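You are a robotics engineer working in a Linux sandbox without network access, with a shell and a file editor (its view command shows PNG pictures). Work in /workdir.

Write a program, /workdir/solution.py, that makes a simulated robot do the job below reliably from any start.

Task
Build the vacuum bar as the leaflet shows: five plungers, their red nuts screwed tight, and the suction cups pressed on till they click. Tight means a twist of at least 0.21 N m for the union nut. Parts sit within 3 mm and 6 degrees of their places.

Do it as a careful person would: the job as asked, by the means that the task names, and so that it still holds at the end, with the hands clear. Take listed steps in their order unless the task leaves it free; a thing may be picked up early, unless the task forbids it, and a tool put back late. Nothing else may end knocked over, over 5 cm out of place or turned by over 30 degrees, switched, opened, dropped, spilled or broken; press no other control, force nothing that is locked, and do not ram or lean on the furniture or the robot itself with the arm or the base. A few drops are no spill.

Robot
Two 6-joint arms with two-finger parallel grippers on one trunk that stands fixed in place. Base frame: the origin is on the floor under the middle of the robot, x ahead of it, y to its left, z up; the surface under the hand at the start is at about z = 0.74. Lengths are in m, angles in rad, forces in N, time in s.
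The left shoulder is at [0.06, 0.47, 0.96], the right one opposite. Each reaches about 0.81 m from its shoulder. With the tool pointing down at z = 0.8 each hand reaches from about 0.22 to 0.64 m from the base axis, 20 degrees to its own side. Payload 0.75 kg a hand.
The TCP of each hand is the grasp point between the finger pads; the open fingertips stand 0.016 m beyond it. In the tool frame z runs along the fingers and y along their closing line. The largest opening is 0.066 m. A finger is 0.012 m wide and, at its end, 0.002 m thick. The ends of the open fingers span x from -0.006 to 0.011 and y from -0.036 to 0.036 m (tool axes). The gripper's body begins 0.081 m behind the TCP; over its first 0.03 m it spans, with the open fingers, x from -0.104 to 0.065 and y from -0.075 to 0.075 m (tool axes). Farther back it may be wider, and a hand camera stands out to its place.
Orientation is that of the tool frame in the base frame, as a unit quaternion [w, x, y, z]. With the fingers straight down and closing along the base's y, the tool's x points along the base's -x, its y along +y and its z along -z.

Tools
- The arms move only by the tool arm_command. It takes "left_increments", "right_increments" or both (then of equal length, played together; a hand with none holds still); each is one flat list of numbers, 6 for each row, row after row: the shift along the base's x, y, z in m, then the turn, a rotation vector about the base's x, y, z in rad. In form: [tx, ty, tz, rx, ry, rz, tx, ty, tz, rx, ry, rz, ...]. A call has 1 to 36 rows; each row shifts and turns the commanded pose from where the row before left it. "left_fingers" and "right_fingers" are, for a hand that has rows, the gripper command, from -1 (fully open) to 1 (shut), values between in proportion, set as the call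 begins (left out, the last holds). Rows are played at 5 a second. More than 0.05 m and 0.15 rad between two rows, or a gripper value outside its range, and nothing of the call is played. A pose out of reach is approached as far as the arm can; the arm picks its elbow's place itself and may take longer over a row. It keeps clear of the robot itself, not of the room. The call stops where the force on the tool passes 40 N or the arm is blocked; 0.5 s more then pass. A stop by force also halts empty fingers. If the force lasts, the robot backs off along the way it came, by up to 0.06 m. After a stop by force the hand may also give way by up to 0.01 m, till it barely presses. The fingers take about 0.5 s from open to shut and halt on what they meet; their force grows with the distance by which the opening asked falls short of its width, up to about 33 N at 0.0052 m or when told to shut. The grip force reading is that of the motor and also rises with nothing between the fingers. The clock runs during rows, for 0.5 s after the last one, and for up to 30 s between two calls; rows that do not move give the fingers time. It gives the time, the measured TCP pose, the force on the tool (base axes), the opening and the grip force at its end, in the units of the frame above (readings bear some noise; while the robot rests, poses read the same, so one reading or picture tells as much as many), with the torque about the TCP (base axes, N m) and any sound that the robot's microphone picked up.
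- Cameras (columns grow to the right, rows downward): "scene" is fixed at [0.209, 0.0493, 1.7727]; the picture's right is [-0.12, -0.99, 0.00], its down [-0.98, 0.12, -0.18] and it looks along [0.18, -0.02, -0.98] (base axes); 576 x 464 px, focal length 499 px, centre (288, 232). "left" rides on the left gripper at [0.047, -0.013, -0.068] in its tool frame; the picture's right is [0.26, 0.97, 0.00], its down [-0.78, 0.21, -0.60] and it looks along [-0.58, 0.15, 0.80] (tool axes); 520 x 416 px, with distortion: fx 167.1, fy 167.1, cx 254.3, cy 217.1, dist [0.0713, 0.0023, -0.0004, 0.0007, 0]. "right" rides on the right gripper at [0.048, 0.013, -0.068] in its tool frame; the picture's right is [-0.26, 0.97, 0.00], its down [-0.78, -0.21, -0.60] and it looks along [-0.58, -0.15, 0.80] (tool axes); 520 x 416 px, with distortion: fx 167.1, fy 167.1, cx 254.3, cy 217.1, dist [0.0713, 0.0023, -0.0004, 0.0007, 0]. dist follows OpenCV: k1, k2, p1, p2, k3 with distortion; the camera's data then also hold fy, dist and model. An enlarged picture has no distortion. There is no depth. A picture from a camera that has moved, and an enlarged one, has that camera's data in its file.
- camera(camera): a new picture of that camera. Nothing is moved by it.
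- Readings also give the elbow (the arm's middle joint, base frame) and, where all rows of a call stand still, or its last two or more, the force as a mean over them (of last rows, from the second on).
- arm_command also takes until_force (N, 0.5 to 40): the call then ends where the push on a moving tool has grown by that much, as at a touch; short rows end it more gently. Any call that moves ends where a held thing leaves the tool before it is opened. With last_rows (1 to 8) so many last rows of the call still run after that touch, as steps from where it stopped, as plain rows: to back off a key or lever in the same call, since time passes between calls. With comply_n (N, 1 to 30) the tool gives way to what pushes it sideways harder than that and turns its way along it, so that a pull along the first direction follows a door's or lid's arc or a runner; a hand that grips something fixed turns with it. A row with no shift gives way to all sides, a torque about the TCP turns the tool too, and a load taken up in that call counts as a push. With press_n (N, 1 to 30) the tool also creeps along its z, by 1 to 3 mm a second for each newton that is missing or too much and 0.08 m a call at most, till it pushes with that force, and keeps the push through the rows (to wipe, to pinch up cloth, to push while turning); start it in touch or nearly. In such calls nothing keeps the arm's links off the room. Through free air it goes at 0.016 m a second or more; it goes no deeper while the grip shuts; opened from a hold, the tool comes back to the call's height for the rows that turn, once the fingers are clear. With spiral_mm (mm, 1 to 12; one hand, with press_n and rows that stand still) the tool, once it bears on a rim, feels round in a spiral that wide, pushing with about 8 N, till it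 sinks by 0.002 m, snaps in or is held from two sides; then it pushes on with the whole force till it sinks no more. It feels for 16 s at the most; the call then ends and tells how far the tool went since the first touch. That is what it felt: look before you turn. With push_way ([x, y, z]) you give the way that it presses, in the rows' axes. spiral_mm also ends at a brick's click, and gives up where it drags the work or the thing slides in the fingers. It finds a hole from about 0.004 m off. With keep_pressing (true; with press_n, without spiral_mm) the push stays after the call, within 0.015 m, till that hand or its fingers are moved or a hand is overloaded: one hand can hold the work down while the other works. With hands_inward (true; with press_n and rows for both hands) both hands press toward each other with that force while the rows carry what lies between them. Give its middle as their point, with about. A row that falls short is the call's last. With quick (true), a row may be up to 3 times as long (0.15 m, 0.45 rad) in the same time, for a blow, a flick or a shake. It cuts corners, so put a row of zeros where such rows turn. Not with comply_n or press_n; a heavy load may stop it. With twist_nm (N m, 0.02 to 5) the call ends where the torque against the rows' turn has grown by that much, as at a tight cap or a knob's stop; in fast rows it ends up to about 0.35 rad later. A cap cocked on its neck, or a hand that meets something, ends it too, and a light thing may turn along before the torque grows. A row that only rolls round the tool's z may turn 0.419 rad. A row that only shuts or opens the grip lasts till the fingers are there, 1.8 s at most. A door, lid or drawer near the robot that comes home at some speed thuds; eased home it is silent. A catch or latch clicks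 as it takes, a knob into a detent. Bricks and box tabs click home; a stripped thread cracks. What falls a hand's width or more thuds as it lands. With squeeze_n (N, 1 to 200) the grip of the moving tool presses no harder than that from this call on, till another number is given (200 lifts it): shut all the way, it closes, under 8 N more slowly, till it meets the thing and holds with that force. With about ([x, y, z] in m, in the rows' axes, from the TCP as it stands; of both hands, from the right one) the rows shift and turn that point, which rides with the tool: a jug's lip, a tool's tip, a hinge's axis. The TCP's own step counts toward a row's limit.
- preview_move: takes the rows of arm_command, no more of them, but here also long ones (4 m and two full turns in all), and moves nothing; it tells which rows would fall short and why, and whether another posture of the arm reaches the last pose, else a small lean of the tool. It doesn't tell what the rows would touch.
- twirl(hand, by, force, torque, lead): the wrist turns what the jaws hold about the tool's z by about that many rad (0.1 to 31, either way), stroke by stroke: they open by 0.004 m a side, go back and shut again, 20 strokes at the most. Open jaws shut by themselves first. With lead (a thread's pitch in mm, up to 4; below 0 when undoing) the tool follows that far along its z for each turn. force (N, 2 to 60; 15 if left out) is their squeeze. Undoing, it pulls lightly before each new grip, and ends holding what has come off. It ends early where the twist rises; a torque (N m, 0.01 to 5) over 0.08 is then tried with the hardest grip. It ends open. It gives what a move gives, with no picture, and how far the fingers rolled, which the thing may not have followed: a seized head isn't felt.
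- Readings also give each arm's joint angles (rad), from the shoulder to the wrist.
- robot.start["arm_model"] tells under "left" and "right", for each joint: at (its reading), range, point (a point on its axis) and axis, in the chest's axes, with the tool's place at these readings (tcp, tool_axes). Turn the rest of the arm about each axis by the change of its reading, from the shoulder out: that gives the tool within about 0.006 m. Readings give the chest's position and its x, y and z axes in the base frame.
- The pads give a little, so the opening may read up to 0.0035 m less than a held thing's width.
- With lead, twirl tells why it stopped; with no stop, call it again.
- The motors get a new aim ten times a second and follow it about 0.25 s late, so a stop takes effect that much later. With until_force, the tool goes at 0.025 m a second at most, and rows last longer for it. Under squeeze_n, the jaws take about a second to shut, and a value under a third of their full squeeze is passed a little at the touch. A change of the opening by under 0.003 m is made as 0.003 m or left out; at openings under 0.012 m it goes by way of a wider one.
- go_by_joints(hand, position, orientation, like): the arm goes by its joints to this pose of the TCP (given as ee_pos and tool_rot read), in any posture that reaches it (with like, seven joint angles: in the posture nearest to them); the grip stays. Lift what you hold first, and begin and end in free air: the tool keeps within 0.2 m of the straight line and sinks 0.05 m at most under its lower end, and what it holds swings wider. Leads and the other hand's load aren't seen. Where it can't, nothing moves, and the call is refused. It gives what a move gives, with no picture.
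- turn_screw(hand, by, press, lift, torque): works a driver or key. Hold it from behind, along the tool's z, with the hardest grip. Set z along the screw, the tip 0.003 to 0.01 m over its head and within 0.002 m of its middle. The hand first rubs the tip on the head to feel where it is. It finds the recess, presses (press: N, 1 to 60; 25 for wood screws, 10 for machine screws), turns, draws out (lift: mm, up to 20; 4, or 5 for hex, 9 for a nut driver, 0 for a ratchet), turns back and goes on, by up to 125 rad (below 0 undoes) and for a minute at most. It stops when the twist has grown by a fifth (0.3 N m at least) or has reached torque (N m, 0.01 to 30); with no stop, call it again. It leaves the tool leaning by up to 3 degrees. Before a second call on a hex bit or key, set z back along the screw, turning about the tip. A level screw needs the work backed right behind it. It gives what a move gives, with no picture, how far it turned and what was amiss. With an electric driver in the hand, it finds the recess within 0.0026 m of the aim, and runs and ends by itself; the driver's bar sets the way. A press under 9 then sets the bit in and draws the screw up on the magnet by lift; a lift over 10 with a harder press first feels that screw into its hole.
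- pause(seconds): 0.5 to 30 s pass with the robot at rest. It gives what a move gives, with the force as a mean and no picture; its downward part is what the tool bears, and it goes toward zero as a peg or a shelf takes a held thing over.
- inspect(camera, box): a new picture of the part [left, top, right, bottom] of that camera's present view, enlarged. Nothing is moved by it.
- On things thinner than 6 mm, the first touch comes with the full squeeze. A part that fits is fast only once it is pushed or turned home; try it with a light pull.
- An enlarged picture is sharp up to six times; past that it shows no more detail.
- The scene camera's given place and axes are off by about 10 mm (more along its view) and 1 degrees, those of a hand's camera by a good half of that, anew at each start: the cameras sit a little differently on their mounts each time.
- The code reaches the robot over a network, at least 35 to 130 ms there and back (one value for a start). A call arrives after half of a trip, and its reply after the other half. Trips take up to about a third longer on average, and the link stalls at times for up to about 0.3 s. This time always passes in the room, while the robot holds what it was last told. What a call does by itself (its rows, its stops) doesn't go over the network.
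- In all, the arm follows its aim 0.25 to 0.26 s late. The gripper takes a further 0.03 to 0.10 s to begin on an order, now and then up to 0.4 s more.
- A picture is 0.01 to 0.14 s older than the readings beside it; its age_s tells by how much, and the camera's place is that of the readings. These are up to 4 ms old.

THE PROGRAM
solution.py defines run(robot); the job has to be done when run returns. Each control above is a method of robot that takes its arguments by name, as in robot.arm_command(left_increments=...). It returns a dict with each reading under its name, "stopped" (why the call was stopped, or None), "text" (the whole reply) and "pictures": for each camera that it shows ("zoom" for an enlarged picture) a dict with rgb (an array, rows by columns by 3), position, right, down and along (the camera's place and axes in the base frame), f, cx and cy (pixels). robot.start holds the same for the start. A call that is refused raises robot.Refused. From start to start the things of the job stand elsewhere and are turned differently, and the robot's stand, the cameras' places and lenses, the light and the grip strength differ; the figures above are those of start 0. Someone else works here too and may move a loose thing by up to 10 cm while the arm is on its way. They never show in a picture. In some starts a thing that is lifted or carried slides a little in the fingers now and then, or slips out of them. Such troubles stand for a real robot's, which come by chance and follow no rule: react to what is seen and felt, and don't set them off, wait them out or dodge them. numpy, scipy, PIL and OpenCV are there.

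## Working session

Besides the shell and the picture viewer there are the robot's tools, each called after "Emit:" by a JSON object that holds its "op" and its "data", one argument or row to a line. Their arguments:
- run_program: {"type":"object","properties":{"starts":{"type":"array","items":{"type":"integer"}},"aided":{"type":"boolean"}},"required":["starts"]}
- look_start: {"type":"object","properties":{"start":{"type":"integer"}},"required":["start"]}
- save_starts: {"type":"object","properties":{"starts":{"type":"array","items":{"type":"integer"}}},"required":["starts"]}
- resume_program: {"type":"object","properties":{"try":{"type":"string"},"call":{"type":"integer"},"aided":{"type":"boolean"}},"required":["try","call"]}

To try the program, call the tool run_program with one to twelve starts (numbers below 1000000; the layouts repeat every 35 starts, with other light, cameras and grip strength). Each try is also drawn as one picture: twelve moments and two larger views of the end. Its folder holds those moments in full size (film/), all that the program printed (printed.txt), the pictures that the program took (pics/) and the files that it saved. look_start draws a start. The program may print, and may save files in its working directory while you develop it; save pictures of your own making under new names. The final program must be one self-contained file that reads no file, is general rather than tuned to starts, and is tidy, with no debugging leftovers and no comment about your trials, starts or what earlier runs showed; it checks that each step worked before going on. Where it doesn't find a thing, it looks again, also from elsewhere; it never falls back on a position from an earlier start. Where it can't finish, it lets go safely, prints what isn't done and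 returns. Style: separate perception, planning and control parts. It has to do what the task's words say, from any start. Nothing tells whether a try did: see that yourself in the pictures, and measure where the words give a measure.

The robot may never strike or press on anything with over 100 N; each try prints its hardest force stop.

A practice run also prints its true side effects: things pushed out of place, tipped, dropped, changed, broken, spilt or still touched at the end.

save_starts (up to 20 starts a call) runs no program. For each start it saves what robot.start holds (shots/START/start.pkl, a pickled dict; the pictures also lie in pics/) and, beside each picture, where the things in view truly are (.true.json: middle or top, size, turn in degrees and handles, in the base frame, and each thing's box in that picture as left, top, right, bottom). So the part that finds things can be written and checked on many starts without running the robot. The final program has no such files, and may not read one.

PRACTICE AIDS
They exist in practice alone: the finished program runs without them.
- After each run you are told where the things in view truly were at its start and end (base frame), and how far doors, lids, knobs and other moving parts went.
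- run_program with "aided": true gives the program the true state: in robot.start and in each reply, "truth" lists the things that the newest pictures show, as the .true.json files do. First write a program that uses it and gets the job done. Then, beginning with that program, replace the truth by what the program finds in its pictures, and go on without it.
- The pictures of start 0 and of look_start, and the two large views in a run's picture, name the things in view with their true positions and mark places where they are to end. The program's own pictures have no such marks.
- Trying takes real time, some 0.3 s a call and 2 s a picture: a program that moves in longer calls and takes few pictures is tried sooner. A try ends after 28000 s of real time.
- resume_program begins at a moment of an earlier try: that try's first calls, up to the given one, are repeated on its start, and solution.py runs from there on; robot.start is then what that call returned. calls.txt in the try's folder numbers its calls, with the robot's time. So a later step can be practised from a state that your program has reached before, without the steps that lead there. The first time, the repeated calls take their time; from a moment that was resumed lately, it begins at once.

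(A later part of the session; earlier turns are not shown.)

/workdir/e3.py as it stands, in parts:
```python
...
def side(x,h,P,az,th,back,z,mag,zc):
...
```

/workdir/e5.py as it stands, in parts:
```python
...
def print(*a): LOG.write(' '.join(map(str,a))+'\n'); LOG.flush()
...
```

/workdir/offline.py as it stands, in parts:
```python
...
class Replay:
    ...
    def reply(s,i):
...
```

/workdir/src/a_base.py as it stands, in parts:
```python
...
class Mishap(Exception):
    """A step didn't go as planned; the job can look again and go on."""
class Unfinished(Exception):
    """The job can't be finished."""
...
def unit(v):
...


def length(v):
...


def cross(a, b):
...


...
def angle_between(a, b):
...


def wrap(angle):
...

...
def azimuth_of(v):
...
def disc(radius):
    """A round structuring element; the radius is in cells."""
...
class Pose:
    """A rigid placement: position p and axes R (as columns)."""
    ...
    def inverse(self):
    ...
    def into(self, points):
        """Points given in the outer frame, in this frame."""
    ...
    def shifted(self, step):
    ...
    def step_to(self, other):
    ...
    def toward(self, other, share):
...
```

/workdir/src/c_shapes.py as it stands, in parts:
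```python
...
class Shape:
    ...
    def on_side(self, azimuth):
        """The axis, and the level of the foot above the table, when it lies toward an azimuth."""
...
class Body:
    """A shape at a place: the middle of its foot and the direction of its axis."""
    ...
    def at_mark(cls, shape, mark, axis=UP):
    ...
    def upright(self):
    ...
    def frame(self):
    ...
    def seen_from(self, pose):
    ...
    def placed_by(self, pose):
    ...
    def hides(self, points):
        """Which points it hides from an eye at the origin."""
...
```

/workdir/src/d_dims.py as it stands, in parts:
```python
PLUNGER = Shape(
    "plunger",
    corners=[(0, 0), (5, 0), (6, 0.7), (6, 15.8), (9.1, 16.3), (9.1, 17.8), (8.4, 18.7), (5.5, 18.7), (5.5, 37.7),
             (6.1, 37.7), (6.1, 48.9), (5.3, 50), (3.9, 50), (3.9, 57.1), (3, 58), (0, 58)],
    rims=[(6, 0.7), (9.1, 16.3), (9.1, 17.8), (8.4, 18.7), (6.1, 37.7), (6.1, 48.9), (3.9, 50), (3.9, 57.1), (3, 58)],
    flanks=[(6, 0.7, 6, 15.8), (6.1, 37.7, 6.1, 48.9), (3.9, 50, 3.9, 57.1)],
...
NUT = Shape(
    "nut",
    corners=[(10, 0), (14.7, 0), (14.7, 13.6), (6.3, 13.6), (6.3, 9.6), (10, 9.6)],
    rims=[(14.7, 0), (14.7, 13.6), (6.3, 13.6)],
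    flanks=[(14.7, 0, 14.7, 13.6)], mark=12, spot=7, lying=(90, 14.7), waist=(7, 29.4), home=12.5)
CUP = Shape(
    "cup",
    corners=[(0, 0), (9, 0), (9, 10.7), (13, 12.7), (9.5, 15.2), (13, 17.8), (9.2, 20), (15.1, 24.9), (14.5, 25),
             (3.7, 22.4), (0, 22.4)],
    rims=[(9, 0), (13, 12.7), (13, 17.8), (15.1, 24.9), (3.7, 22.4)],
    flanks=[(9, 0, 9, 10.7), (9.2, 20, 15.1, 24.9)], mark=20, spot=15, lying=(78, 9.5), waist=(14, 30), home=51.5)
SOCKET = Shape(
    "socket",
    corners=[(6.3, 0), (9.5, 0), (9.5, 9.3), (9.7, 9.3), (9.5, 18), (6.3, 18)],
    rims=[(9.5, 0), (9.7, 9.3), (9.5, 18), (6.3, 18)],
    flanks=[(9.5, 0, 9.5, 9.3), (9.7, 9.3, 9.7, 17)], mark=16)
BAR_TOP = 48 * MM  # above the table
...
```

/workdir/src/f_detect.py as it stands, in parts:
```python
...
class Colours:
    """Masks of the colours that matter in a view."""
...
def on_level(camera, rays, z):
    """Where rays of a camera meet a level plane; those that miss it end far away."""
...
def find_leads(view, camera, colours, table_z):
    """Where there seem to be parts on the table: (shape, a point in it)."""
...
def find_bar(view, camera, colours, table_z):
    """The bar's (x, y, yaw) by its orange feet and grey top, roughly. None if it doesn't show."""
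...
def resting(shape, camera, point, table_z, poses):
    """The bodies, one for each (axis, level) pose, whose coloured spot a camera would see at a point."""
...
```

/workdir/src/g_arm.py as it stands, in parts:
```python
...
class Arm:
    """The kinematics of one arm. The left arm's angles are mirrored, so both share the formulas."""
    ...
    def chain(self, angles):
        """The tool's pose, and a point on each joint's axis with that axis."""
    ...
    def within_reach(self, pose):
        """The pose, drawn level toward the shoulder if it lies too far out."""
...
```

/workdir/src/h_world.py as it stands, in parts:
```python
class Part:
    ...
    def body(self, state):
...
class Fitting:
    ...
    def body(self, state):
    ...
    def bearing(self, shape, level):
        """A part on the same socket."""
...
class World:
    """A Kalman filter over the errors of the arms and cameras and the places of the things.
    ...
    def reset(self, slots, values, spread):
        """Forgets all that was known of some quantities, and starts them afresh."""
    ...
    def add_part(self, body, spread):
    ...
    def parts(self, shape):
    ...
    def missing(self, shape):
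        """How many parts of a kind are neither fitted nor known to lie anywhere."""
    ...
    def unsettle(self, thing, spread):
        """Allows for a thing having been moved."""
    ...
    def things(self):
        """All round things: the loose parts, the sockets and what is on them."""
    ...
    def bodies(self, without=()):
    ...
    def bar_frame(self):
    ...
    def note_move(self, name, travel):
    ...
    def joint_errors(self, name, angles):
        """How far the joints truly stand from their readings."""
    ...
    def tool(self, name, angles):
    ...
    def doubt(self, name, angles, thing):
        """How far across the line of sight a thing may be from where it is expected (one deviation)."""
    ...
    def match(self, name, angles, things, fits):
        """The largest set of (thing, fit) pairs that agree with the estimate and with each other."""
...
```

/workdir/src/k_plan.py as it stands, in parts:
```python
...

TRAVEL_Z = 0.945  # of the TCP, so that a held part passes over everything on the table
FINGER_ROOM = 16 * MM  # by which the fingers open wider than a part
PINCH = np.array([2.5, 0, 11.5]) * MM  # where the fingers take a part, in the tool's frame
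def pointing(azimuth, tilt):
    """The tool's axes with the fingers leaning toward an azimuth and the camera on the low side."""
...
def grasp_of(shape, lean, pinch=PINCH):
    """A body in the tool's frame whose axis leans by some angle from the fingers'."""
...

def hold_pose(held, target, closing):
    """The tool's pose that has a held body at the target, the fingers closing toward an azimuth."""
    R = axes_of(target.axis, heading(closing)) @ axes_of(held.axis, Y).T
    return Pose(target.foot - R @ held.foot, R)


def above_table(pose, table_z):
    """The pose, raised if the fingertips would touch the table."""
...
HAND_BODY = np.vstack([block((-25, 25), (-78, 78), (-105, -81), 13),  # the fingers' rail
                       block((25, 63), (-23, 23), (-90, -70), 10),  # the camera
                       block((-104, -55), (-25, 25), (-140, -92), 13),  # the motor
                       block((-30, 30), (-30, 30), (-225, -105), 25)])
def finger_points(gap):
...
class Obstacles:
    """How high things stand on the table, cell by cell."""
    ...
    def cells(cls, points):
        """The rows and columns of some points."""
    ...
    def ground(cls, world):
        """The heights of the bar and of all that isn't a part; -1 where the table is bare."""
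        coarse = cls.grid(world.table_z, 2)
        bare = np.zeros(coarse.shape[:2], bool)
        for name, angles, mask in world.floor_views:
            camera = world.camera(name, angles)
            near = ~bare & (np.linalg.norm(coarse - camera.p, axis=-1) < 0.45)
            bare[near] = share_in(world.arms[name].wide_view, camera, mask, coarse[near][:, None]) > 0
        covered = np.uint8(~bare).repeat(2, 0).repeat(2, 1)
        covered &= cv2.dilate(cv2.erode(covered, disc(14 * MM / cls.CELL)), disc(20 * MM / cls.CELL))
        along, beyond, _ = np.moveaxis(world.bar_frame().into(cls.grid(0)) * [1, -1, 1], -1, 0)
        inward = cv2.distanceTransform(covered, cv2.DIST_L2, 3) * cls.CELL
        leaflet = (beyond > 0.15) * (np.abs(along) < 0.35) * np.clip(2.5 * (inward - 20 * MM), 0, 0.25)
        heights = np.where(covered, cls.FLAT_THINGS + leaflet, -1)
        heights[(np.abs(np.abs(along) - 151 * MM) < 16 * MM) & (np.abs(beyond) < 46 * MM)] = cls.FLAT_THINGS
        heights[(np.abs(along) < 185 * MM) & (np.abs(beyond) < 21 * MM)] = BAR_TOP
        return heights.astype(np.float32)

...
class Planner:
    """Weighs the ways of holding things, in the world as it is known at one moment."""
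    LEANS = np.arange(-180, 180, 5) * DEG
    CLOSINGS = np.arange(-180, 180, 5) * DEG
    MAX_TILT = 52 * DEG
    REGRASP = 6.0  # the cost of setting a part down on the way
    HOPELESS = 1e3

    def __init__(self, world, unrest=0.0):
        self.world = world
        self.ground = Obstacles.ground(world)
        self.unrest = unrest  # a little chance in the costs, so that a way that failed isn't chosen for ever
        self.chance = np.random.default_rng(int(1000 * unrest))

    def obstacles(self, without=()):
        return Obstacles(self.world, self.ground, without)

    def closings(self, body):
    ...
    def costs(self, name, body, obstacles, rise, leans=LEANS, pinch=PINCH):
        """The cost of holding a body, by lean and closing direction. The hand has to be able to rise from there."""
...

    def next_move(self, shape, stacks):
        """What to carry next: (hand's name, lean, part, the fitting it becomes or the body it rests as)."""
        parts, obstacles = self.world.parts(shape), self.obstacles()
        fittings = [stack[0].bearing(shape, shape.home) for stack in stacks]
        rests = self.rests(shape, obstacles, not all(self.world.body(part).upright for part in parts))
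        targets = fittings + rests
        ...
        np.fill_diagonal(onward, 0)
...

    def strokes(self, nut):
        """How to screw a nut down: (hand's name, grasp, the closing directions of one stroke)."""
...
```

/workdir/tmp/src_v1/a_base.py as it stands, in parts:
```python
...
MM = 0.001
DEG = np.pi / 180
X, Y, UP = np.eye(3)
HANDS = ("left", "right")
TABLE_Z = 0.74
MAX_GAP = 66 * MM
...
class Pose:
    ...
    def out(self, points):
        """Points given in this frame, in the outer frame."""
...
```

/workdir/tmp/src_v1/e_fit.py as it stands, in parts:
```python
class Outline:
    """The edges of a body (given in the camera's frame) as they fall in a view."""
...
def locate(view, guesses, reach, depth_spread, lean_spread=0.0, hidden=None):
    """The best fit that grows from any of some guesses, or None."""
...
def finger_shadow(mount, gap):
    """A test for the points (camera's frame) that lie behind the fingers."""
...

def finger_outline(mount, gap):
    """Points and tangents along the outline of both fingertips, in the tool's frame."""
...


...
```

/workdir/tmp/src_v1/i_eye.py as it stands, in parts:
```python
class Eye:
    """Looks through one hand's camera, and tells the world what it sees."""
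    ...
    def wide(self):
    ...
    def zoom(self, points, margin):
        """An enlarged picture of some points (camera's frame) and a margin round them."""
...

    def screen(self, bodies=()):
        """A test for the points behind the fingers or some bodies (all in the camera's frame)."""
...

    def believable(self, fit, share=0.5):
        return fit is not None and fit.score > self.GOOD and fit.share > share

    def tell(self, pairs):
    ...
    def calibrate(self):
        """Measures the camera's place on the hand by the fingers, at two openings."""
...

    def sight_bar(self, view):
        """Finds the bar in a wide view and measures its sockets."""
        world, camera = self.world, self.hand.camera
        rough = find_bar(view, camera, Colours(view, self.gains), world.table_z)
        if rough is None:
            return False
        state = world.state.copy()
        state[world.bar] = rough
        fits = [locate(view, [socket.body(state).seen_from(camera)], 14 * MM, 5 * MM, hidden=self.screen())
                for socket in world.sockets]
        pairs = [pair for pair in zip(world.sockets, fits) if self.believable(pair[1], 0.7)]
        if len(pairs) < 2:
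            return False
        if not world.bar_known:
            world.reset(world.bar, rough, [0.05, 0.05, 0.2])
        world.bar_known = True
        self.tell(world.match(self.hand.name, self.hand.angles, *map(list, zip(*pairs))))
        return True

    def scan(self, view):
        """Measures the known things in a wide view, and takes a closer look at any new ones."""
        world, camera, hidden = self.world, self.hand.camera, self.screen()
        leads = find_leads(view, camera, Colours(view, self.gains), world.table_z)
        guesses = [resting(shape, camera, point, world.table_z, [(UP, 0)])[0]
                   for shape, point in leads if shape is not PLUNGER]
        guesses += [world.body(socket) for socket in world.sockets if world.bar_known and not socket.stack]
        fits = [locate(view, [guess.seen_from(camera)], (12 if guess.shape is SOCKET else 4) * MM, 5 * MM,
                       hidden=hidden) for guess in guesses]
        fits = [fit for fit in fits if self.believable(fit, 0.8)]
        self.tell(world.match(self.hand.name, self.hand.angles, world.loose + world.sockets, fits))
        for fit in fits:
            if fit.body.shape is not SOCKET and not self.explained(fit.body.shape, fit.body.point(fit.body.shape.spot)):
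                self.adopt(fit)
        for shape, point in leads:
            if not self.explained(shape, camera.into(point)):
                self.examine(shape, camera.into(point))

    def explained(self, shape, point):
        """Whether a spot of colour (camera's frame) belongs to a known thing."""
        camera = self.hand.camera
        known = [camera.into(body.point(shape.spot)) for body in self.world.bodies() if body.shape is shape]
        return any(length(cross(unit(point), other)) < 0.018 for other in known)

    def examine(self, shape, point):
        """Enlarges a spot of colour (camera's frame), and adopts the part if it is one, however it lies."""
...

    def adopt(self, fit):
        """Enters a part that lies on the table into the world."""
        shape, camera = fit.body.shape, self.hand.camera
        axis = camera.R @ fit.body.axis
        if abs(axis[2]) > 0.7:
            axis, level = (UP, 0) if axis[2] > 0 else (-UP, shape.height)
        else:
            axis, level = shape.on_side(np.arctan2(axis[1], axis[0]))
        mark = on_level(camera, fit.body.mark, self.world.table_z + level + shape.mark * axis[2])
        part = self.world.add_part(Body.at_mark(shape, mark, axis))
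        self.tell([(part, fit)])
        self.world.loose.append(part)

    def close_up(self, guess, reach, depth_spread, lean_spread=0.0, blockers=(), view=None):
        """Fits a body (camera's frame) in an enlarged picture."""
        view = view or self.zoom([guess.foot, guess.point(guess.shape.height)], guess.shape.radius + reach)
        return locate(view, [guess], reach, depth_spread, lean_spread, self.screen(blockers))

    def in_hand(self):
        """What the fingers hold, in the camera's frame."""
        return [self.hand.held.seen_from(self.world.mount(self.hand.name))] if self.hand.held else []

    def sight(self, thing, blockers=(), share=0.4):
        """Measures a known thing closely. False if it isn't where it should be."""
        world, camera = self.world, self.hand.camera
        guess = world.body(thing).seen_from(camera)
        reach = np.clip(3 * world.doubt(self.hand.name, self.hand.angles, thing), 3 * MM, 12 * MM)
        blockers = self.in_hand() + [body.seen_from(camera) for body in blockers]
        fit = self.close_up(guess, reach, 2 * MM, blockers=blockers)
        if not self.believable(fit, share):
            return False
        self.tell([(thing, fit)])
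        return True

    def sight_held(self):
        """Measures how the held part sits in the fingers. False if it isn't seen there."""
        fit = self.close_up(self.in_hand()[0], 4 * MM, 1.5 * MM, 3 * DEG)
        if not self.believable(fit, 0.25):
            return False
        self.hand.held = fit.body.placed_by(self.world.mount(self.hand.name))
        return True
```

```bash
cd /workdir && python3 - <<'EOF'
p='/workdir/src/k_plan.py'; s=open(p).read()
s=s.replace('''TRAVEL_Z = 0.945  # of the TCP, so that a held part passes over everything on the table
''','''HEADROOM = 0.15  # above the table: what the hand and its load keep to on their way
''')
s=s.replace('''    def __init__(self, world, unrest=0.0):
        self.world = world
        self.ground = Obstacles.ground(world)
        self.unrest = unrest  # a little chance in the costs, so that a way that failed isn't chosen for ever
        self.chance = np.random.default_rng(int(1000 * unrest))

    def obstacles(self, without=()):
        return Obstacles(self.world, self.ground, without)
''','''    def __init__(self, world):
        self.world = world
        self.mapped, self.heights = None, None
        self.unrest = 0.0  # chance in the costs, so that a way that failed isn't chosen for ever
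        self.chance = np.random.default_rng(0)

    @property
    def ground(self):
        known = len(self.world.floor_views), tuple(np.round(self.world.state[self.world.bar] / [1, 1, 5] / MM))
        if known != self.mapped:
            self.mapped, self.heights = known, Obstacles.ground(self.world)
        return self.heights

    def obstacles(self, without=()):
        return Obstacles(self.world, self.ground, without)

    def route(self, name, start, goal, held):
        """Joint angles that lead from above one pose to above another, over everything between."""
        arm = self.world.arms[name]
        ceiling = self.world.table_z + np.maximum(cv2.dilate(self.ground, disc(8)), HEADROOM)
        load = [held.foot, held.point(held.shape.height)] if held else []
        points = np.vstack([HAND_BODY, finger_points(MAX_GAP / 2)] + load)

        def over(pose):
            outer = pose.out(points)
            return arm.within_reach(pose.shifted(max(np.max(ceiling[Obstacles.cells(outer)] - outer[:, 2]), 0) * UP))

        first, last = arm.angles(over(start)), arm.angles(over(goal))
        path = np.linspace(first, last, int(np.max(np.abs(last - first) / [1, 1, 1, 2, 2, 2]) / 0.068) + 2)
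        for angles in itertools.chain(path[1:-1], path[1:-1]):
            angles[:3] = arm.angles(over(arm.pose(angles)))[:3]
        return path
''')
s=s.replace('''"""Weighs the ways of holding things, in the world as it is known at one moment."""''','''"""Weighs the ways of holding and carrying things."""''')
s=s.replace('''        heights = np.where(covered, cls.FLAT_THINGS + leaflet, -1)
''','''        heights = np.where(covered, cls.FLAT_THINGS + leaflet * world.bar_known, -1)
''')
s=s.replace('''def hold_pose(''','''def lean_of(held):
    return float(np.arctan2(-held.axis[0], -held.axis[2]))


def hold_pose(''')
open(p,'w').write(s)

p='/workdir/src/e_fit.py'; s=open(p).read()
s=s.replace('''def finger_outline(''','''def bar_shadow(frame):
    """A test for the points that lie behind the bar, whose frame is given in the camera's."""
    eye, corners = frame.into(np.zeros(3)), np.array([[[-183, -20, 8]], [[183, 20, BAR_TOP / MM - 1.5]]]) * MM

    def hidden(points):
        local = frame.into(points)
        enter, leave = np.sort((corners - local) / (eye - local + 1e-12), axis=0)
        return np.maximum(enter.max(1), 0) < np.minimum(leave.min(1), 1)

    return hidden


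def finger_outline(''')
open(p,'w').write(s)

p='/workdir/src/i_eye.py'; s=open(p).read()
a=s.index('    def screen('); b=s.index('    def believable')
s=s[:a]+'''    def zoom_on(self, bodies, margin):
        ends = [body.point(height) for body in bodies for height in (0, body.shape.height)]
        return self.zoom(ends, max(body.shape.radius for body in bodies) + margin)

    def expected(self, thing):
        """The body of a thing, in the camera's frame."""
        return self.world.body(thing).seen_from(self.hand.camera)

    def in_hand(self):
        """What the fingers hold, in the camera's frame."""
        return [self.hand.held.seen_from(self.world.mount(self.hand.name))] if self.hand.held else []

    def screen(self, bodies=()):
        """A test for the points behind the fingers, the bar or some bodies (all in the camera's frame)."""
        tests = [finger_shadow(self.world.mount(self.hand.name), self.hand.gap)] + [body.hides for body in bodies]
        if self.world.bar_known:
            tests.append(bar_shadow(self.hand.camera.inverse() @ self.world.bar_frame()))
        return lambda points: np.any([test(points) for test in tests], axis=0)

    def screen_for(self, thing):
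        """A test for the points of a thing that anything else hides."""
        camera, sight = self.hand.camera, unit(self.expected(thing).mark)
        others = [body.seen_from(camera) for body in self.world.bodies([thing])]
        return self.screen([body for body in others if length(cross(sight, body.mark)) < 0.06] + self.in_hand())

'''+s[b:]
a=s.index('    def sight_bar('); b=s.index('    def explained')
s=s[:a]+'''    def sight_bar(self, view):
        """Finds the bar in a wide view, and measures it by its sockets or what tops them."""
        world, camera = self.world, self.hand.camera
        rough = find_bar(view, camera, Colours(view, self.gains), world.table_z)
        if rough is None:
            return False
        state, tops = world.state.copy(), [stack[-1] for stack in world.stacks]
        state[world.bar] = rough
        fingers = finger_shadow(world.mount(self.hand.name), self.hand.gap)
        fits = [locate(view, [top.body(state).seen_from(camera)], 14 * MM, 5 * MM, hidden=fingers) for top in tops]
        pairs = [pair for pair in zip(tops, fits) if self.believable(pair[1], 0.7)]
        if len(pairs) < 2:
            return False
        tops, fits = map(list, zip(*pairs))
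        if not world.bar_known or len(world.match(self.hand.name, self.hand.angles, tops, fits)) < 2:
            world.reset(world.bar, rough, [0.02, 0.02, 0.1])
        world.bar_known = True
        self.tell(world.match(self.hand.name, self.hand.angles, tops, fits))
        return True

    def scan(self, with_bar=False):
        """Measures the known things in a wide view, and takes a closer look at any new ones."""
        world, view = self.world, self.wide()
        if with_bar or not world.bar_known:
            self.sight_bar(view)
        camera, hidden, colours = self.hand.camera, self.screen(self.in_hand()), Colours(view, self.gains)
        leads = find_leads(view, camera, colours, world.table_z)
        sockets = [stack[0] for stack in world.stacks if world.bar_known and len(stack) == 1]
        guesses = [resting(shape, camera, point, world.table_z, [(UP, 0)])[0]
                   for shape, point in leads if shape is not PLUNGER] + [world.body(socket) for socket in sockets]
        fits = [locate(view, [guess.seen_from(camera)], (12 if guess.shape is SOCKET else 4) * MM, 5 * MM,
                       hidden=hidden) for guess in guesses]
        fits = [fit for fit in fits if self.believable(fit, 0.8)]
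        self.tell(world.match(self.hand.name, self.hand.angles, world.loose + sockets, fits))
        world.floor_views.append((self.hand.name, self.hand.angles, colours.table | colours.red | colours.blue))
        for fit in fits:
            shape = fit.body.shape
            if shape is not SOCKET and not self.explained(shape, fit.body.point(shape.spot)):
                self.adopt(fit)
        for shape, point in leads:
            if world.missing(shape) and not self.explained(shape, camera.into(point)):
                self.examine(shape, camera.into(point))

'''+s[b:]
s=s.replace('''        known = [camera.into(body.point(shape.spot)) for body in self.world.bodies() if body.shape is shape]
''','''        bodies = [body.seen_from(camera) for body in self.world.bodies()] + self.in_hand()
        known = [body.point(shape.spot) for body in bodies if body.shape is shape]
''')
a=s.index('    def adopt(')
s=s[:a]+'''    def adopt(self, fit):
        """Enters a part that lies on the table into the world."""
        shape, camera = fit.body.shape, self.hand.camera
        seen = fit.body.placed_by(camera)
        if seen.lying:
            axis, level = shape.on_side(azimuth_of(seen.axis))
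        else:
            axis, level = (UP, 0) if seen.axis[2] > 0 else (-UP, shape.height)
        mark = on_level(camera, fit.body.mark, self.world.table_z + level + shape.mark * axis[2])
        self.tell([(self.world.add_part(Body.at_mark(shape, mark, axis), 0.05), fit)])

    def shows(self, thing):
        """Whether enough of a thing should be in view for measuring it."""
        return Outline(self.lens, self.expected(thing), self.screen_for(thing)).share > 0.35

    def sight(self, thing, view=None):
        """Measures a known thing closely. False if it isn't seen where it should be."""
        world, guess, lying = self.world, self.expected(thing), self.world.body(thing).lying
        reach = np.clip(3 * world.doubt(self.hand.name, self.hand.angles, thing), 6 * MM, 12 * MM)
        fit = locate(view or self.zoom_on([guess], reach), [guess], reach, 2 * MM, lying * 4 * DEG,
                     self.screen_for(thing))
        if not self.believable(fit, 0.15):
            return False
        if lying:
            thing.axis, _ = thing.shape.on_side(azimuth_of(self.hand.camera.R @ fit.body.axis))
        if not world.match(self.hand.name, self.hand.angles, [thing], [fit]):
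            world.unsettle(thing, 10 * MM)
        self.tell([(thing, fit)])
        return True

    def sight_held(self, view=None, blockers=()):
        """Measures how the held part sits in the fingers. False if it isn't seen there."""
        mount, held = self.world.mount(self.hand.name), self.hand.held
        view = view or self.zoom_on(self.in_hand(), 8 * MM)
        hidden = self.screen([self.expected(thing) for thing in blockers])
        for turns, reach in (([0], 3 * MM), (np.arange(-40, 41, 8) * DEG, 9 * MM)):
            guesses = [held.placed_by(Pose(np.zeros(3), np.eye(3)).turned(turn * Y, PINCH)) for turn in turns]
            fit = locate(view, [guess.seen_from(mount) for guess in guesses], reach, reach / 2, 3 * DEG, hidden)
            if self.believable(fit, 0.25):
                self.hand.held = fit.body.placed_by(mount)
                return True
        return False

    def sight_both(self, thing):
        """Measures the held part and a thing on the bar in one picture. False unless the thing is seen."""
        view = self.zoom_on(self.in_hand() + [self.expected(thing)], 4 * MM)
        self.sight_held(view, [thing])
        return self.sight(thing, view)

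    def seat_of(self, fitting, lowest, highest):
        """The level and the tilt with which a part is seen on its socket. None if it isn't seen there."""
        below = self.world.stacks[fitting.number][0 if fitting.shape is PLUNGER else 1]
        places = [fitting.bearing(fitting.shape, level) for level in np.arange(lowest, highest + 4 * MM, 4 * MM)]
        view = self.zoom_on([self.expected(thing) for thing in (below, places[0], places[-1])], 4 * MM)
        self.sight(below, view)
        fit = locate(view, [self.expected(place) for place in places], 4 * MM, 1.5 * MM,
                     4 * DEG * (fitting.shape is CUP), self.screen_for(fitting))
        if not self.believable(fit, 0.25):
            return None
        camera, socket = self.hand.camera, self.world.body(fitting.bearing(SOCKET, 0.0))
        ray, to_socket = camera.R @ fit.body.foot, socket.foot - camera.p
        miss = ray * (to_socket[:2] @ ray[:2]) / (ray[:2] @ ray[:2]) - to_socket
        return (miss[2], angle_between(camera.R @ fit.body.axis, UP)) if length(miss[:2]) < 4 * MM else None
'''
open(p,'w').write(s)
EOF
cat > src/m_control.py <<'EOF'


# ======================================================================
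# Control: one arm
# ======================================================================

class Hand:
    """Moves one arm. The poses that it takes and tells are true ones, as the world has them.

    Friction makes each joint trail its aim. The hand keeps track of that lead, and
    puts it on the other side whenever a joint is to turn back.
    """
    PLAY = np.array([2.5, 11, 6, 5, 5, 2.5]) * 1e-3
    ROWS_PER_CALL = 36

    def __init__(self, robot, world, name):
        self.robot, self.world, self.name = robot, world, name
        self.arm = world.arms[name]
        self.reply = robot.start
        self.lead = np.zeros(6)
        self.held = None  # the body in the fingers, in the tool's frame

    def reading(self, key):
        return np.array(self.reply[f"{self.name}_{key}"])

    @property
    def angles(self):
        return self.reading("joint angles")[Arm.JOINTS] * self.arm.mirror

    @property
    def gap(self):
        return float(self.reading("finger_gap"))

    @property
    def pose(self):
        return self.world.tool(self.name, self.angles)

    @property
    def camera(self):
        return self.world.camera(self.name, self.angles)

    @property
    def twist(self):
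        """The torque with which the fingers turn something clockwise about the upright."""
        fingers = self.pose.R[:, 2]
        return float(self.reading("wrist_torque") @ fingers / fingers[2])

    def heard(self, sound):
        return sound in str(self.reply.get("heard", ""))

    def command(self, rows, gap=None, **options):
        options[f"{self.name}_increments"] = [float(value) for value in np.ravel(rows)]
        if gap is not None:
            options[f"{self.name}_fingers"] = float(np.clip(1 - 2 * gap / MAX_GAP, -1, 1))
        before, self.reply = self.angles, self.robot.arm_command(**options)
        self.world.note_move(self.name, self.angles - before)

    def grip(self, gap, rest=3, **options):
        self.command(np.zeros((rest, 6)), gap, **options)

    def rows(self, first, second):
        """Rows that take the aim from one set of joint angles to another, by way of those between."""
        step = self.arm.pose(first).step_to(self.arm.pose(second))
        if length(step[:3]) < 0.048 and length(step[3:]) < 0.148 and np.abs(second - first).max() < 0.2:
            return [step]
        middle = (first + second) / 2
        return self.rows(first, middle) + self.rows(middle, second)

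    def play(self, path, rest=0, push=None, **options):
        """Follows a path of true joint angles. False if it ended early, as asked or for want of reach.

        With a push (newtons, downward) the tool is expected to touch something. What the
        joints then fall short by is kept in mind, so that the next move takes it off again.
        """
        steps = np.array([self.angles] + [angles - self.world.joint_errors(self.name, angles) for angles in path])
        strain = self.arm.strain(steps[-1], -(push or 0) * UP)
        leads = [self.lead]
        for step in np.diff(steps, axis=0):
            leads.append(np.clip(leads[-1] + 8 * step + strain, -self.PLAY, self.PLAY))
        aims = steps + leads
        aims[1:] += strain
        rows = [row for pair in zip(aims, aims[1:]) for row in self.rows(*pair)] + [np.zeros(6)] * rest
        for first in range(0, len(rows), self.ROWS_PER_CALL):
            self.command(rows[first:first + self.ROWS_PER_CALL], **options)
            stopped = self.reply["stopped"]
            if stopped or "out of reach" in self.reply["text"]:
                self.lead = np.zeros(6)
                if stopped and "twist_nm" not in options:
                    raise Mishap(f"the {self.name} arm stopped: {stopped}")
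                return False
        self.lead = aims[-1] - self.angles
        if push is None:
            moved = np.abs(steps[-1] - steps[0]) > 0.03
            self.lead = np.where(moved, leads[-1], np.clip(self.lead, -self.PLAY, self.PLAY))
        return True

    def line(self, start, goal, pace=0.03):
        """Joint angles along a straight way, at most `pace` apart, and closer toward the end."""
        step = start.step_to(goal)
        count = int(1.5 * max(length(step[:3]) / pace, length(step[3:]) / 0.11)) + 1
        shares = np.sin(np.linspace(0, np.pi / 2, count + 1)[1:])
        return [self.arm.angles(self.arm.within_reach(start.toward(goal, share))) for share in shares]

    def move(self, pose, pace=0.03, **options):
        return self.play(self.line(self.pose, pose, pace), **options)

    def miss(self, pose, point):
        """By how much a point of the tool falls short of where a pose would have it."""
        return pose.out(point) - self.pose.out(point)

    def settle(self, pose, tolerance, point=PINCH, tries=4):
        """Goes to a pose, and corrects till a point of the tool is within the tolerance."""
        for _ in range(tries):
            if length(self.miss(pose, point)) < tolerance:
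                break
            self.move(pose)
EOF
cat > src/p_skills.py <<'EOF'


# ======================================================================
# Control: the skills of one hand
# ======================================================================

class Worker:
    """One hand with its camera. Each skill checks its outcome, and raises Mishap if it failed."""
    THREAD_PITCH = 1.5 * MM
    SNUG, TIGHT = 0.15, 0.34  # N m as read; the second leaves room for the joint's friction
    CUP_SQUEEZE = 12  # newtons, which leave a cup round

    def __init__(self, robot, world, planner, name):
        self.world, self.planner, self.name = world, planner, name
        self.hand = Hand(robot, world, name)
        self.eye = Eye(robot, world, self.hand)
        self.side = 1 if name == "left" else -1
        self.parked = False

    # ---- getting about

    def travel(self, goal, down=True, **options):
        """Goes up, across, and then, unless told not to, down to a pose."""
        hand, start = self.hand, self.hand.pose
        self.parked = False
        step = start.step_to(goal)
        if down and length(step[:2]) < 0.02 and length(step[3:]) < 0.1:
            hand.move(goal, **options)
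            return
        route = self.planner.route(self.name, start, goal, hand.held)
        path = hand.line(start, hand.arm.pose(route[0])) + list(route[1:])
        hand.play(path + hand.line(hand.arm.pose(route[-1]), goal) * down, rest=1, **options)

    def rise(self):
        self.travel(self.hand.pose, down=False)

    def park(self):
        if not self.parked:
            self.travel(Pose([0.3, self.side * 0.52, 1.05], pointing(0, 0.2)))
            self.parked = True

    def view_pose(self, x, y, azimuth, tilt, distance):
        """The pose that points at a spot of the table; y and the azimuth count toward the hand's own side."""
        R = pointing(self.side * azimuth * DEG, tilt * DEG)
        return self.hand.arm.within_reach(Pose([x, self.side * y, TABLE_Z] - distance * R[:, 2], R))

    # ---- taking and setting down

    def confirm(self, part):
        """Measures a loose part if it should show, and forgets it if it isn't there."""
        if self.eye.shows(part) and not self.eye.sight(part):
            self.world.loose.remove(part)
            raise Mishap(f"a {part.shape.name} isn't where it was")

    def pick(self, part, lean):
        world, hand, shape = self.world, self.hand, part.shape

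        def goal(height=0.0):
            pose = hold_pose(grasp_of(shape, lean), world.body(part), closing)
            return above_table(pose, world.table_z).shifted(height * UP)

        closing = self.planner.closing(self.name, part, lean)
        self.travel(goal(), down=False, gap=shape.grip_width + FINGER_ROOM)
        self.eye.scan()
        self.confirm(part)
        closing = self.planner.closing(self.name, part, lean)
        for height in (40 * MM, 4 * MM):
            self.travel(goal(height))
            self.confirm(part)
        hand.settle(goal(), 1.2 * MM)
        hand.grip(0, rest=6 if shape is CUP else 3, squeeze_n=self.CUP_SQUEEZE if shape is CUP else 200)
        if not -10 * MM < hand.gap - shape.grip_width < 2 * MM:
            world.unsettle(part, 10 * MM)
            raise Mishap(f"the fingers missed a {shape.name}")
        hand.held = world.body(part).seen_from(hand.pose)
        world.loose.remove(part)
        self.rise()
        self.check_held()

    def holding(self):
        return self.hand.held is not None and self.hand.gap > self.hand.held.shape.grip_width / 2

    def check_held(self):
        if not self.holding():
            raise Mishap(f"a {self.hand.held.shape.name} slipped out")
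        self.eye.sight_held()

    def release(self):
        """Takes the load off the arm, and opens the fingers."""
        hand = self.hand
        hand.move(hand.pose, push=0)
        hand.grip(min(hand.gap + FINGER_ROOM + 2 * MM, MAX_GAP), squeeze_n=200)
        hand.held = None

    def set_down(self, rest):
        """Leaves the held part on the table as a given body."""
        hand = self.hand

        def goal(height):
            return above_table(hold_pose(hand.held, rest, closing), self.world.table_z).shifted(height * UP)

        closing = self.planner.closing(self.name, rest, lean_of(hand.held))
        self.travel(goal(15 * MM))
        self.check_held()
        hand.settle(goal(3 * MM), 2 * MM)
        hand.move(goal(-2 * MM), 2 * MM, push=0)
        left = hand.held.placed_by(hand.pose)
        self.release()
        part = self.world.add_part(Body(rest.shape, np.r_[left.foot[:2], rest.foot[2]], rest.axis), 3 * MM)
        self.rise()
        self.confirm(part)

    # ---- fitting

    def level(self, fitting):
        """How high the held part's foot is above the bar."""
        return self.hand.pose.out(self.hand.held.foot)[2] - self.world.body(fitting).foot[2] + fitting.level

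    def line_up(self, mark, goal):
        """Brings the held part to a goal above the socket, correcting by what the camera sees."""
        for _ in range(4):
            self.hand.move(goal())
            if not self.holding() or not self.eye.sight_both(mark):
                raise Mishap(f"lost sight of a {mark.shape.name} or of the part above it")
            if length(self.hand.miss(goal(), self.hand.held.foot)[:2]) < 0.9 * MM:
                return

    def fit(self, fitting):
        """Puts the held part on its socket."""
        world, hand, shape = self.world, self.hand, fitting.shape
        stack = world.stacks[fitting.number]
        mark = stack[:2][-1]
        top = mark.level + mark.shape.height

        def goal(level):
            return hold_pose(hand.held, world.body(fitting.bearing(shape, level)), closing)

        for _ in range(2):
            closing = self.planner.closing(self.name, fitting, lean_of(hand.held))
            self.travel(goal(top + 45 * MM))
            self.check_held()
            if self.eye.sight(mark):
                break
            self.eye.scan(with_bar=True)
        else:
            raise Mishap("the bar isn't where it was")
        closing = self.planner.closing(self.name, fitting, lean_of(hand.held))
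        self.travel(goal(top + 15 * MM))
        self.eye.sight_both(mark)
        lower = {PLUNGER: self.lower_plunger, NUT: self.lower_nut, CUP: self.lower_cup}[shape]
        for _ in range(5):
            self.line_up(mark, lambda: goal(top + 3.5 * MM))
            entered = lower(fitting, goal, top)
            world.unsettle(mark, 1 * MM)
            if entered:
                break
        else:
            raise Mishap(f"a {shape.name} wouldn't go on")
        self.release()
        stack.append(fitting)
        self.check_seat(fitting)
        self.rise()

    def lower_plunger(self, fitting, goal, top):
        self.hand.move(goal(top - 8 * MM), 3 * MM, push=0)
        if self.level(fitting) > top - 4 * MM:
            return False
        self.hand.move(goal(PLUNGER.home), 4 * MM, push=1)
        return self.level(fitting) < PLUNGER.home + 5 * MM

    def lower_nut(self, fitting, goal, top):
        """Passes the plunger's tip, centres the nut once more for the sleeve, and goes on down to the thread."""
        hand, plunger = self.hand, self.world.stacks[fitting.number][1]
        hand.move(goal(top - 14.5 * MM), 4 * MM, push=0)
        if self.level(fitting) > top - 11 * MM:
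            return False
        for _ in range(3):
            self.eye.sight_both(plunger)
            if length(hand.miss(goal(top), hand.held.foot)[:2]) > 0.7 * MM:
                hand.move(goal(top - 15 * MM))
            hand.move(goal(top - 26 * MM), 3 * MM, push=0)
            if self.level(fitting) < top - 22 * MM:
                hand.move(goal(NUT.home + 6 * MM), 5 * MM, push=0)
                break
            hand.move(goal(top - 15 * MM), push=0)
        fitting.level = NUT.home + 5 * MM
        return True

    def lower_cup(self, fitting, goal, top):
        self.hand.move(goal(top - 6 * MM), 2 * MM, push=0)
        return self.level(fitting) < top - 1.8 * MM and self.press_cup(goal)

    def press_cup(self, goal):
        """Pushes straight down, harder step by step, till the cup snaps home."""
        hand, trim = self.hand, np.zeros(3)
        hand.grip(0, rest=2, squeeze_n=200)
        for force in range(6, 25, 3):
            hand.move(goal(CUP.home).shifted(trim), push=force)
            if hand.heard("snap") or hand.heard("click"):
                return True
            trim += 0.6 * hand.miss(goal(CUP.home), PINCH) * [1, 1, 0]
        return False

    def check_seat(self, fitting):
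        """Looks at how a part sits on its socket, and notes its level. Returns its tilt."""
        home = fitting.shape.home
        for _ in range(2):
            seat = self.eye.seat_of(fitting, home, home + (32 if fitting.shape is NUT else 8) * MM)
            if seat:
                if fitting.shape is NUT:
                    fitting.level = max(seat[0], home)
                return seat
            self.hand.move(self.hand.pose.shifted(35 * MM * UP))
        return None

    # ---- screwing

    def tighten(self, nut, grasp, closings):
        """Screws a nut down, stroke by stroke, till the wrist feels it tight."""
        hand, gap = self.hand, NUT.grip_width + FINGER_ROOM - 3 * MM
        first, last = closings[0], closings[-1]

        def goal(closing, sink=0.0):
            return hold_pose(grasp, self.world.body(nut.bearing(NUT, nut.level - sink)), closing)

        def closing_now():
            return (first + last) / 2 + wrap(azimuth_of(hand.pose.R[:, 1]) - (first + last) / 2)

        def arc(start, end, sinking):
            turns = np.linspace(start, end, int(abs(end - start) / 0.135) + 2)[1:]
            return [hand.arm.angles(goal(turn, sinking * (first - turn) * self.THREAD_PITCH / (2 * np.pi)))
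                    for turn in turns]

        self.travel(goal(first, -45 * MM), gap=gap)
        turned, snug = 0.0, False
        while turned < 7 * 2 * np.pi:
            if not self.check_seat(nut):
                raise Mishap("a nut isn't seen on its socket")
            hand.settle(goal(first), 1.5 * MM)
            hand.grip(0, squeeze_n=200)
            if abs(hand.gap - NUT.grip_width) > 3 * MM:
                raise Mishap("the fingers missed a nut")
            closing, idle = first, 0
            while closing > last + 0.08:
                if snug:
                    hand.play(arc(closing, max(closing - 0.1, last), 1), push=1)
                    idle = idle + 1 if hand.twist < self.SNUG else 0
                    snug = idle < 4
                else:
                    snug = not hand.play(arc(closing, last, 1), push=1, twist_nm=self.SNUG)
                    snug |= hand.twist > self.SNUG
                if snug and self.feels_tight():
                    self.release()
                    self.world.unsettle(nut, 1.5 * MM)
                    self.check_seat(nut)
                    self.rise()
                    return
                closing = min(closing_now(), closing - 0.04)
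            turned += first - closing
            self.world.unsettle(nut, 1.5 * MM)
            hand.play(arc(closing, closing, 0) * 3 + arc(closing, first, 0), gap=gap)
        raise Mishap("a nut doesn't get tight")

    def feels_tight(self):
        twists = [self.hand.twist]
        while len(twists) < 3 and np.mean(twists) > self.TIGHT - 0.04:
            self.hand.grip(None, rest=1)
            twists.append(self.hand.twist)
        return len(twists) == 3 and np.mean(twists) > self.TIGHT

    # ---- after a mishap

    def get_clear(self):
        """Lets go of anything that is fixed, and lifts the hand."""
        if not self.holding():
            self.hand.held = None
            if self.hand.gap < NUT.grip_width + 3 * MM and not self.parked:
                self.release()
        if not self.parked:
            self.rise()
EOF
cat > src/z_job.py <<'EOF'


# ======================================================================
# The job
# ======================================================================

class Job:
    """Follows the leaflet: all plungers, then all nuts, then all cups."""
    # (x, y, azimuth, tilt, distance) for either hand: the first ones for the survey, the others for searching
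    VIEWS = [(0.53, 0.1, 0, 25, 0.32), (0.36, 0.1, -30, 10, 0.25), (0.62, 0.12, -35, 30, 0.27),
             (0.6, 0.33, -60, 25, 0.25), (0.38, 0.35, 30, 10, 0.25)]
    SEARCH_VIEWS = [(0.55, 0.5, 0, 10, 0.24), (0.42, 0.5, -70, 15, 0.24), (0.28, 0.28, -50, 0, 0.24),
                    (0.45, 0.25, 60, 0, 0.24), (0.3, 0.0, -90, 15, 0.24), (0.5, -0.05, -50, 35, 0.26),
                    (0.68, 0.25, -20, 30, 0.26), (0.5, 0.42, 80, 10, 0.24)]
    MISHAPS_ALLOWED = 30

    def __init__(self, robot):
        self.world = World({name: Arm(robot.start, name) for name in HANDS})
        self.planner = Planner(self.world)
        self.workers = {name: Worker(robot, self.world, self.planner, name) for name in HANDS}
        self.tight = set()  # numbers of the sockets whose nuts are tight
        self.mishaps = 0

    def use(self, name):
        """The worker of that name, with the other one out of its way."""
        for worker in self.workers.values():
            if worker.name != name:
                worker.park()
        return self.workers[name]

    def survey(self):
        for name in HANDS:
            worker = self.use(name)
            for number, view in enumerate(self.VIEWS):
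                worker.travel(worker.view_pose(*view))
                if number == 0:
                    worker.eye.calibrate()
                worker.eye.scan(with_bar=number == 0)

    def search(self, found):
        """Looks from one place after another, the nearest first, till a test is passed."""
        for worker in sorted(self.workers.values(), key=lambda worker: worker.parked):
            views = [worker.view_pose(*view) for view in self.VIEWS + self.SEARCH_VIEWS]
            if not worker.parked and not found():
                worker.eye.scan(with_bar=True)
            while views and not found():
                self.use(worker.name)
                worker.travel(views.pop(np.argmin([length(view.p - worker.hand.pose.p) for view in views])))
                worker.eye.scan(with_bar=True)
        return found()

    def step(self):
        """Does the next thing that is to be done. False if nothing is left."""
        world = self.world
        if not self.search(lambda: world.bar_known):
            raise Unfinished("the bar isn't to be seen")
        for stack in world.stacks:
            if len(stack) == 3 and stack[2].number not in self.tight:
                name, grasp, closings = self.planner.strokes(stack[2])
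                self.use(name).tighten(stack[2], grasp, closings)
                self.tight.add(stack[2].number)
                return True
        for count, shape in enumerate((PLUNGER, NUT, CUP), 1):
            stacks = [stack for stack in world.stacks if len(stack) == count]
            if stacks:
                self.carry(shape, stacks)
                return True
        return False

    def carry(self, shape, stacks):
        if not self.search(lambda: not self.world.missing(shape)) and not self.world.parts(shape):
            raise Unfinished(f"a {shape.name} isn't to be seen")
        name, lean, part, target = self.planner.next_move(shape, stacks)
        worker = self.use(name)
        worker.pick(part, lean)
        if isinstance(target, Fitting):
            worker.fit(target)
        else:
            worker.set_down(target)

    def recover(self):
        """Gets both hands clear and empty."""
        for worker in self.workers.values():
            worker.get_clear()
            if worker.hand.held:
                worker.set_down(self.planner.nearest_rest(worker.name, worker.hand.held))

    def build(self):
        self.survey()
        troubled = False
        while True:
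            try:
                if troubled:
                    self.recover()
                troubled = False
                if not self.step():
                    return
                self.planner.unrest /= 2
            except Mishap as mishap:
                print("Going on after:", mishap)
                troubled = True
                self.mishaps += 1
                self.planner.unrest += 1
                if self.mishaps > self.MISHAPS_ALLOWED:
                    raise Unfinished(mishap)

    def finish(self):
        self.recover()
        for worker in self.workers.values():
            worker.park()


def run(robot):
    job = Job(robot)
    try:
        job.build()
    except Unfinished as reason:
        print("Not done:", reason)
    job.finish()
EOF
python3 - <<'EOF'
p='/workdir/src/k_plan.py'; s=open(p).read()
s=s.replace('''    def next_move(self''','''    def nearest_rest(self, name, held):
        """The easiest place for a hand to get rid of what it holds."""
        obstacles = self.obstacles()
        rests = self.rests(held.shape, obstacles, lying=abs(lean_of(held)) > 45 * DEG)
        return min(rests, key=lambda body: self.costs(name, body, obstacles, 0.04, [lean_of(held)]).min())

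    def next_move(self''')
open(p,'w').write(s)
EOF
./build.sh
```

```text
1906 solution.py
```

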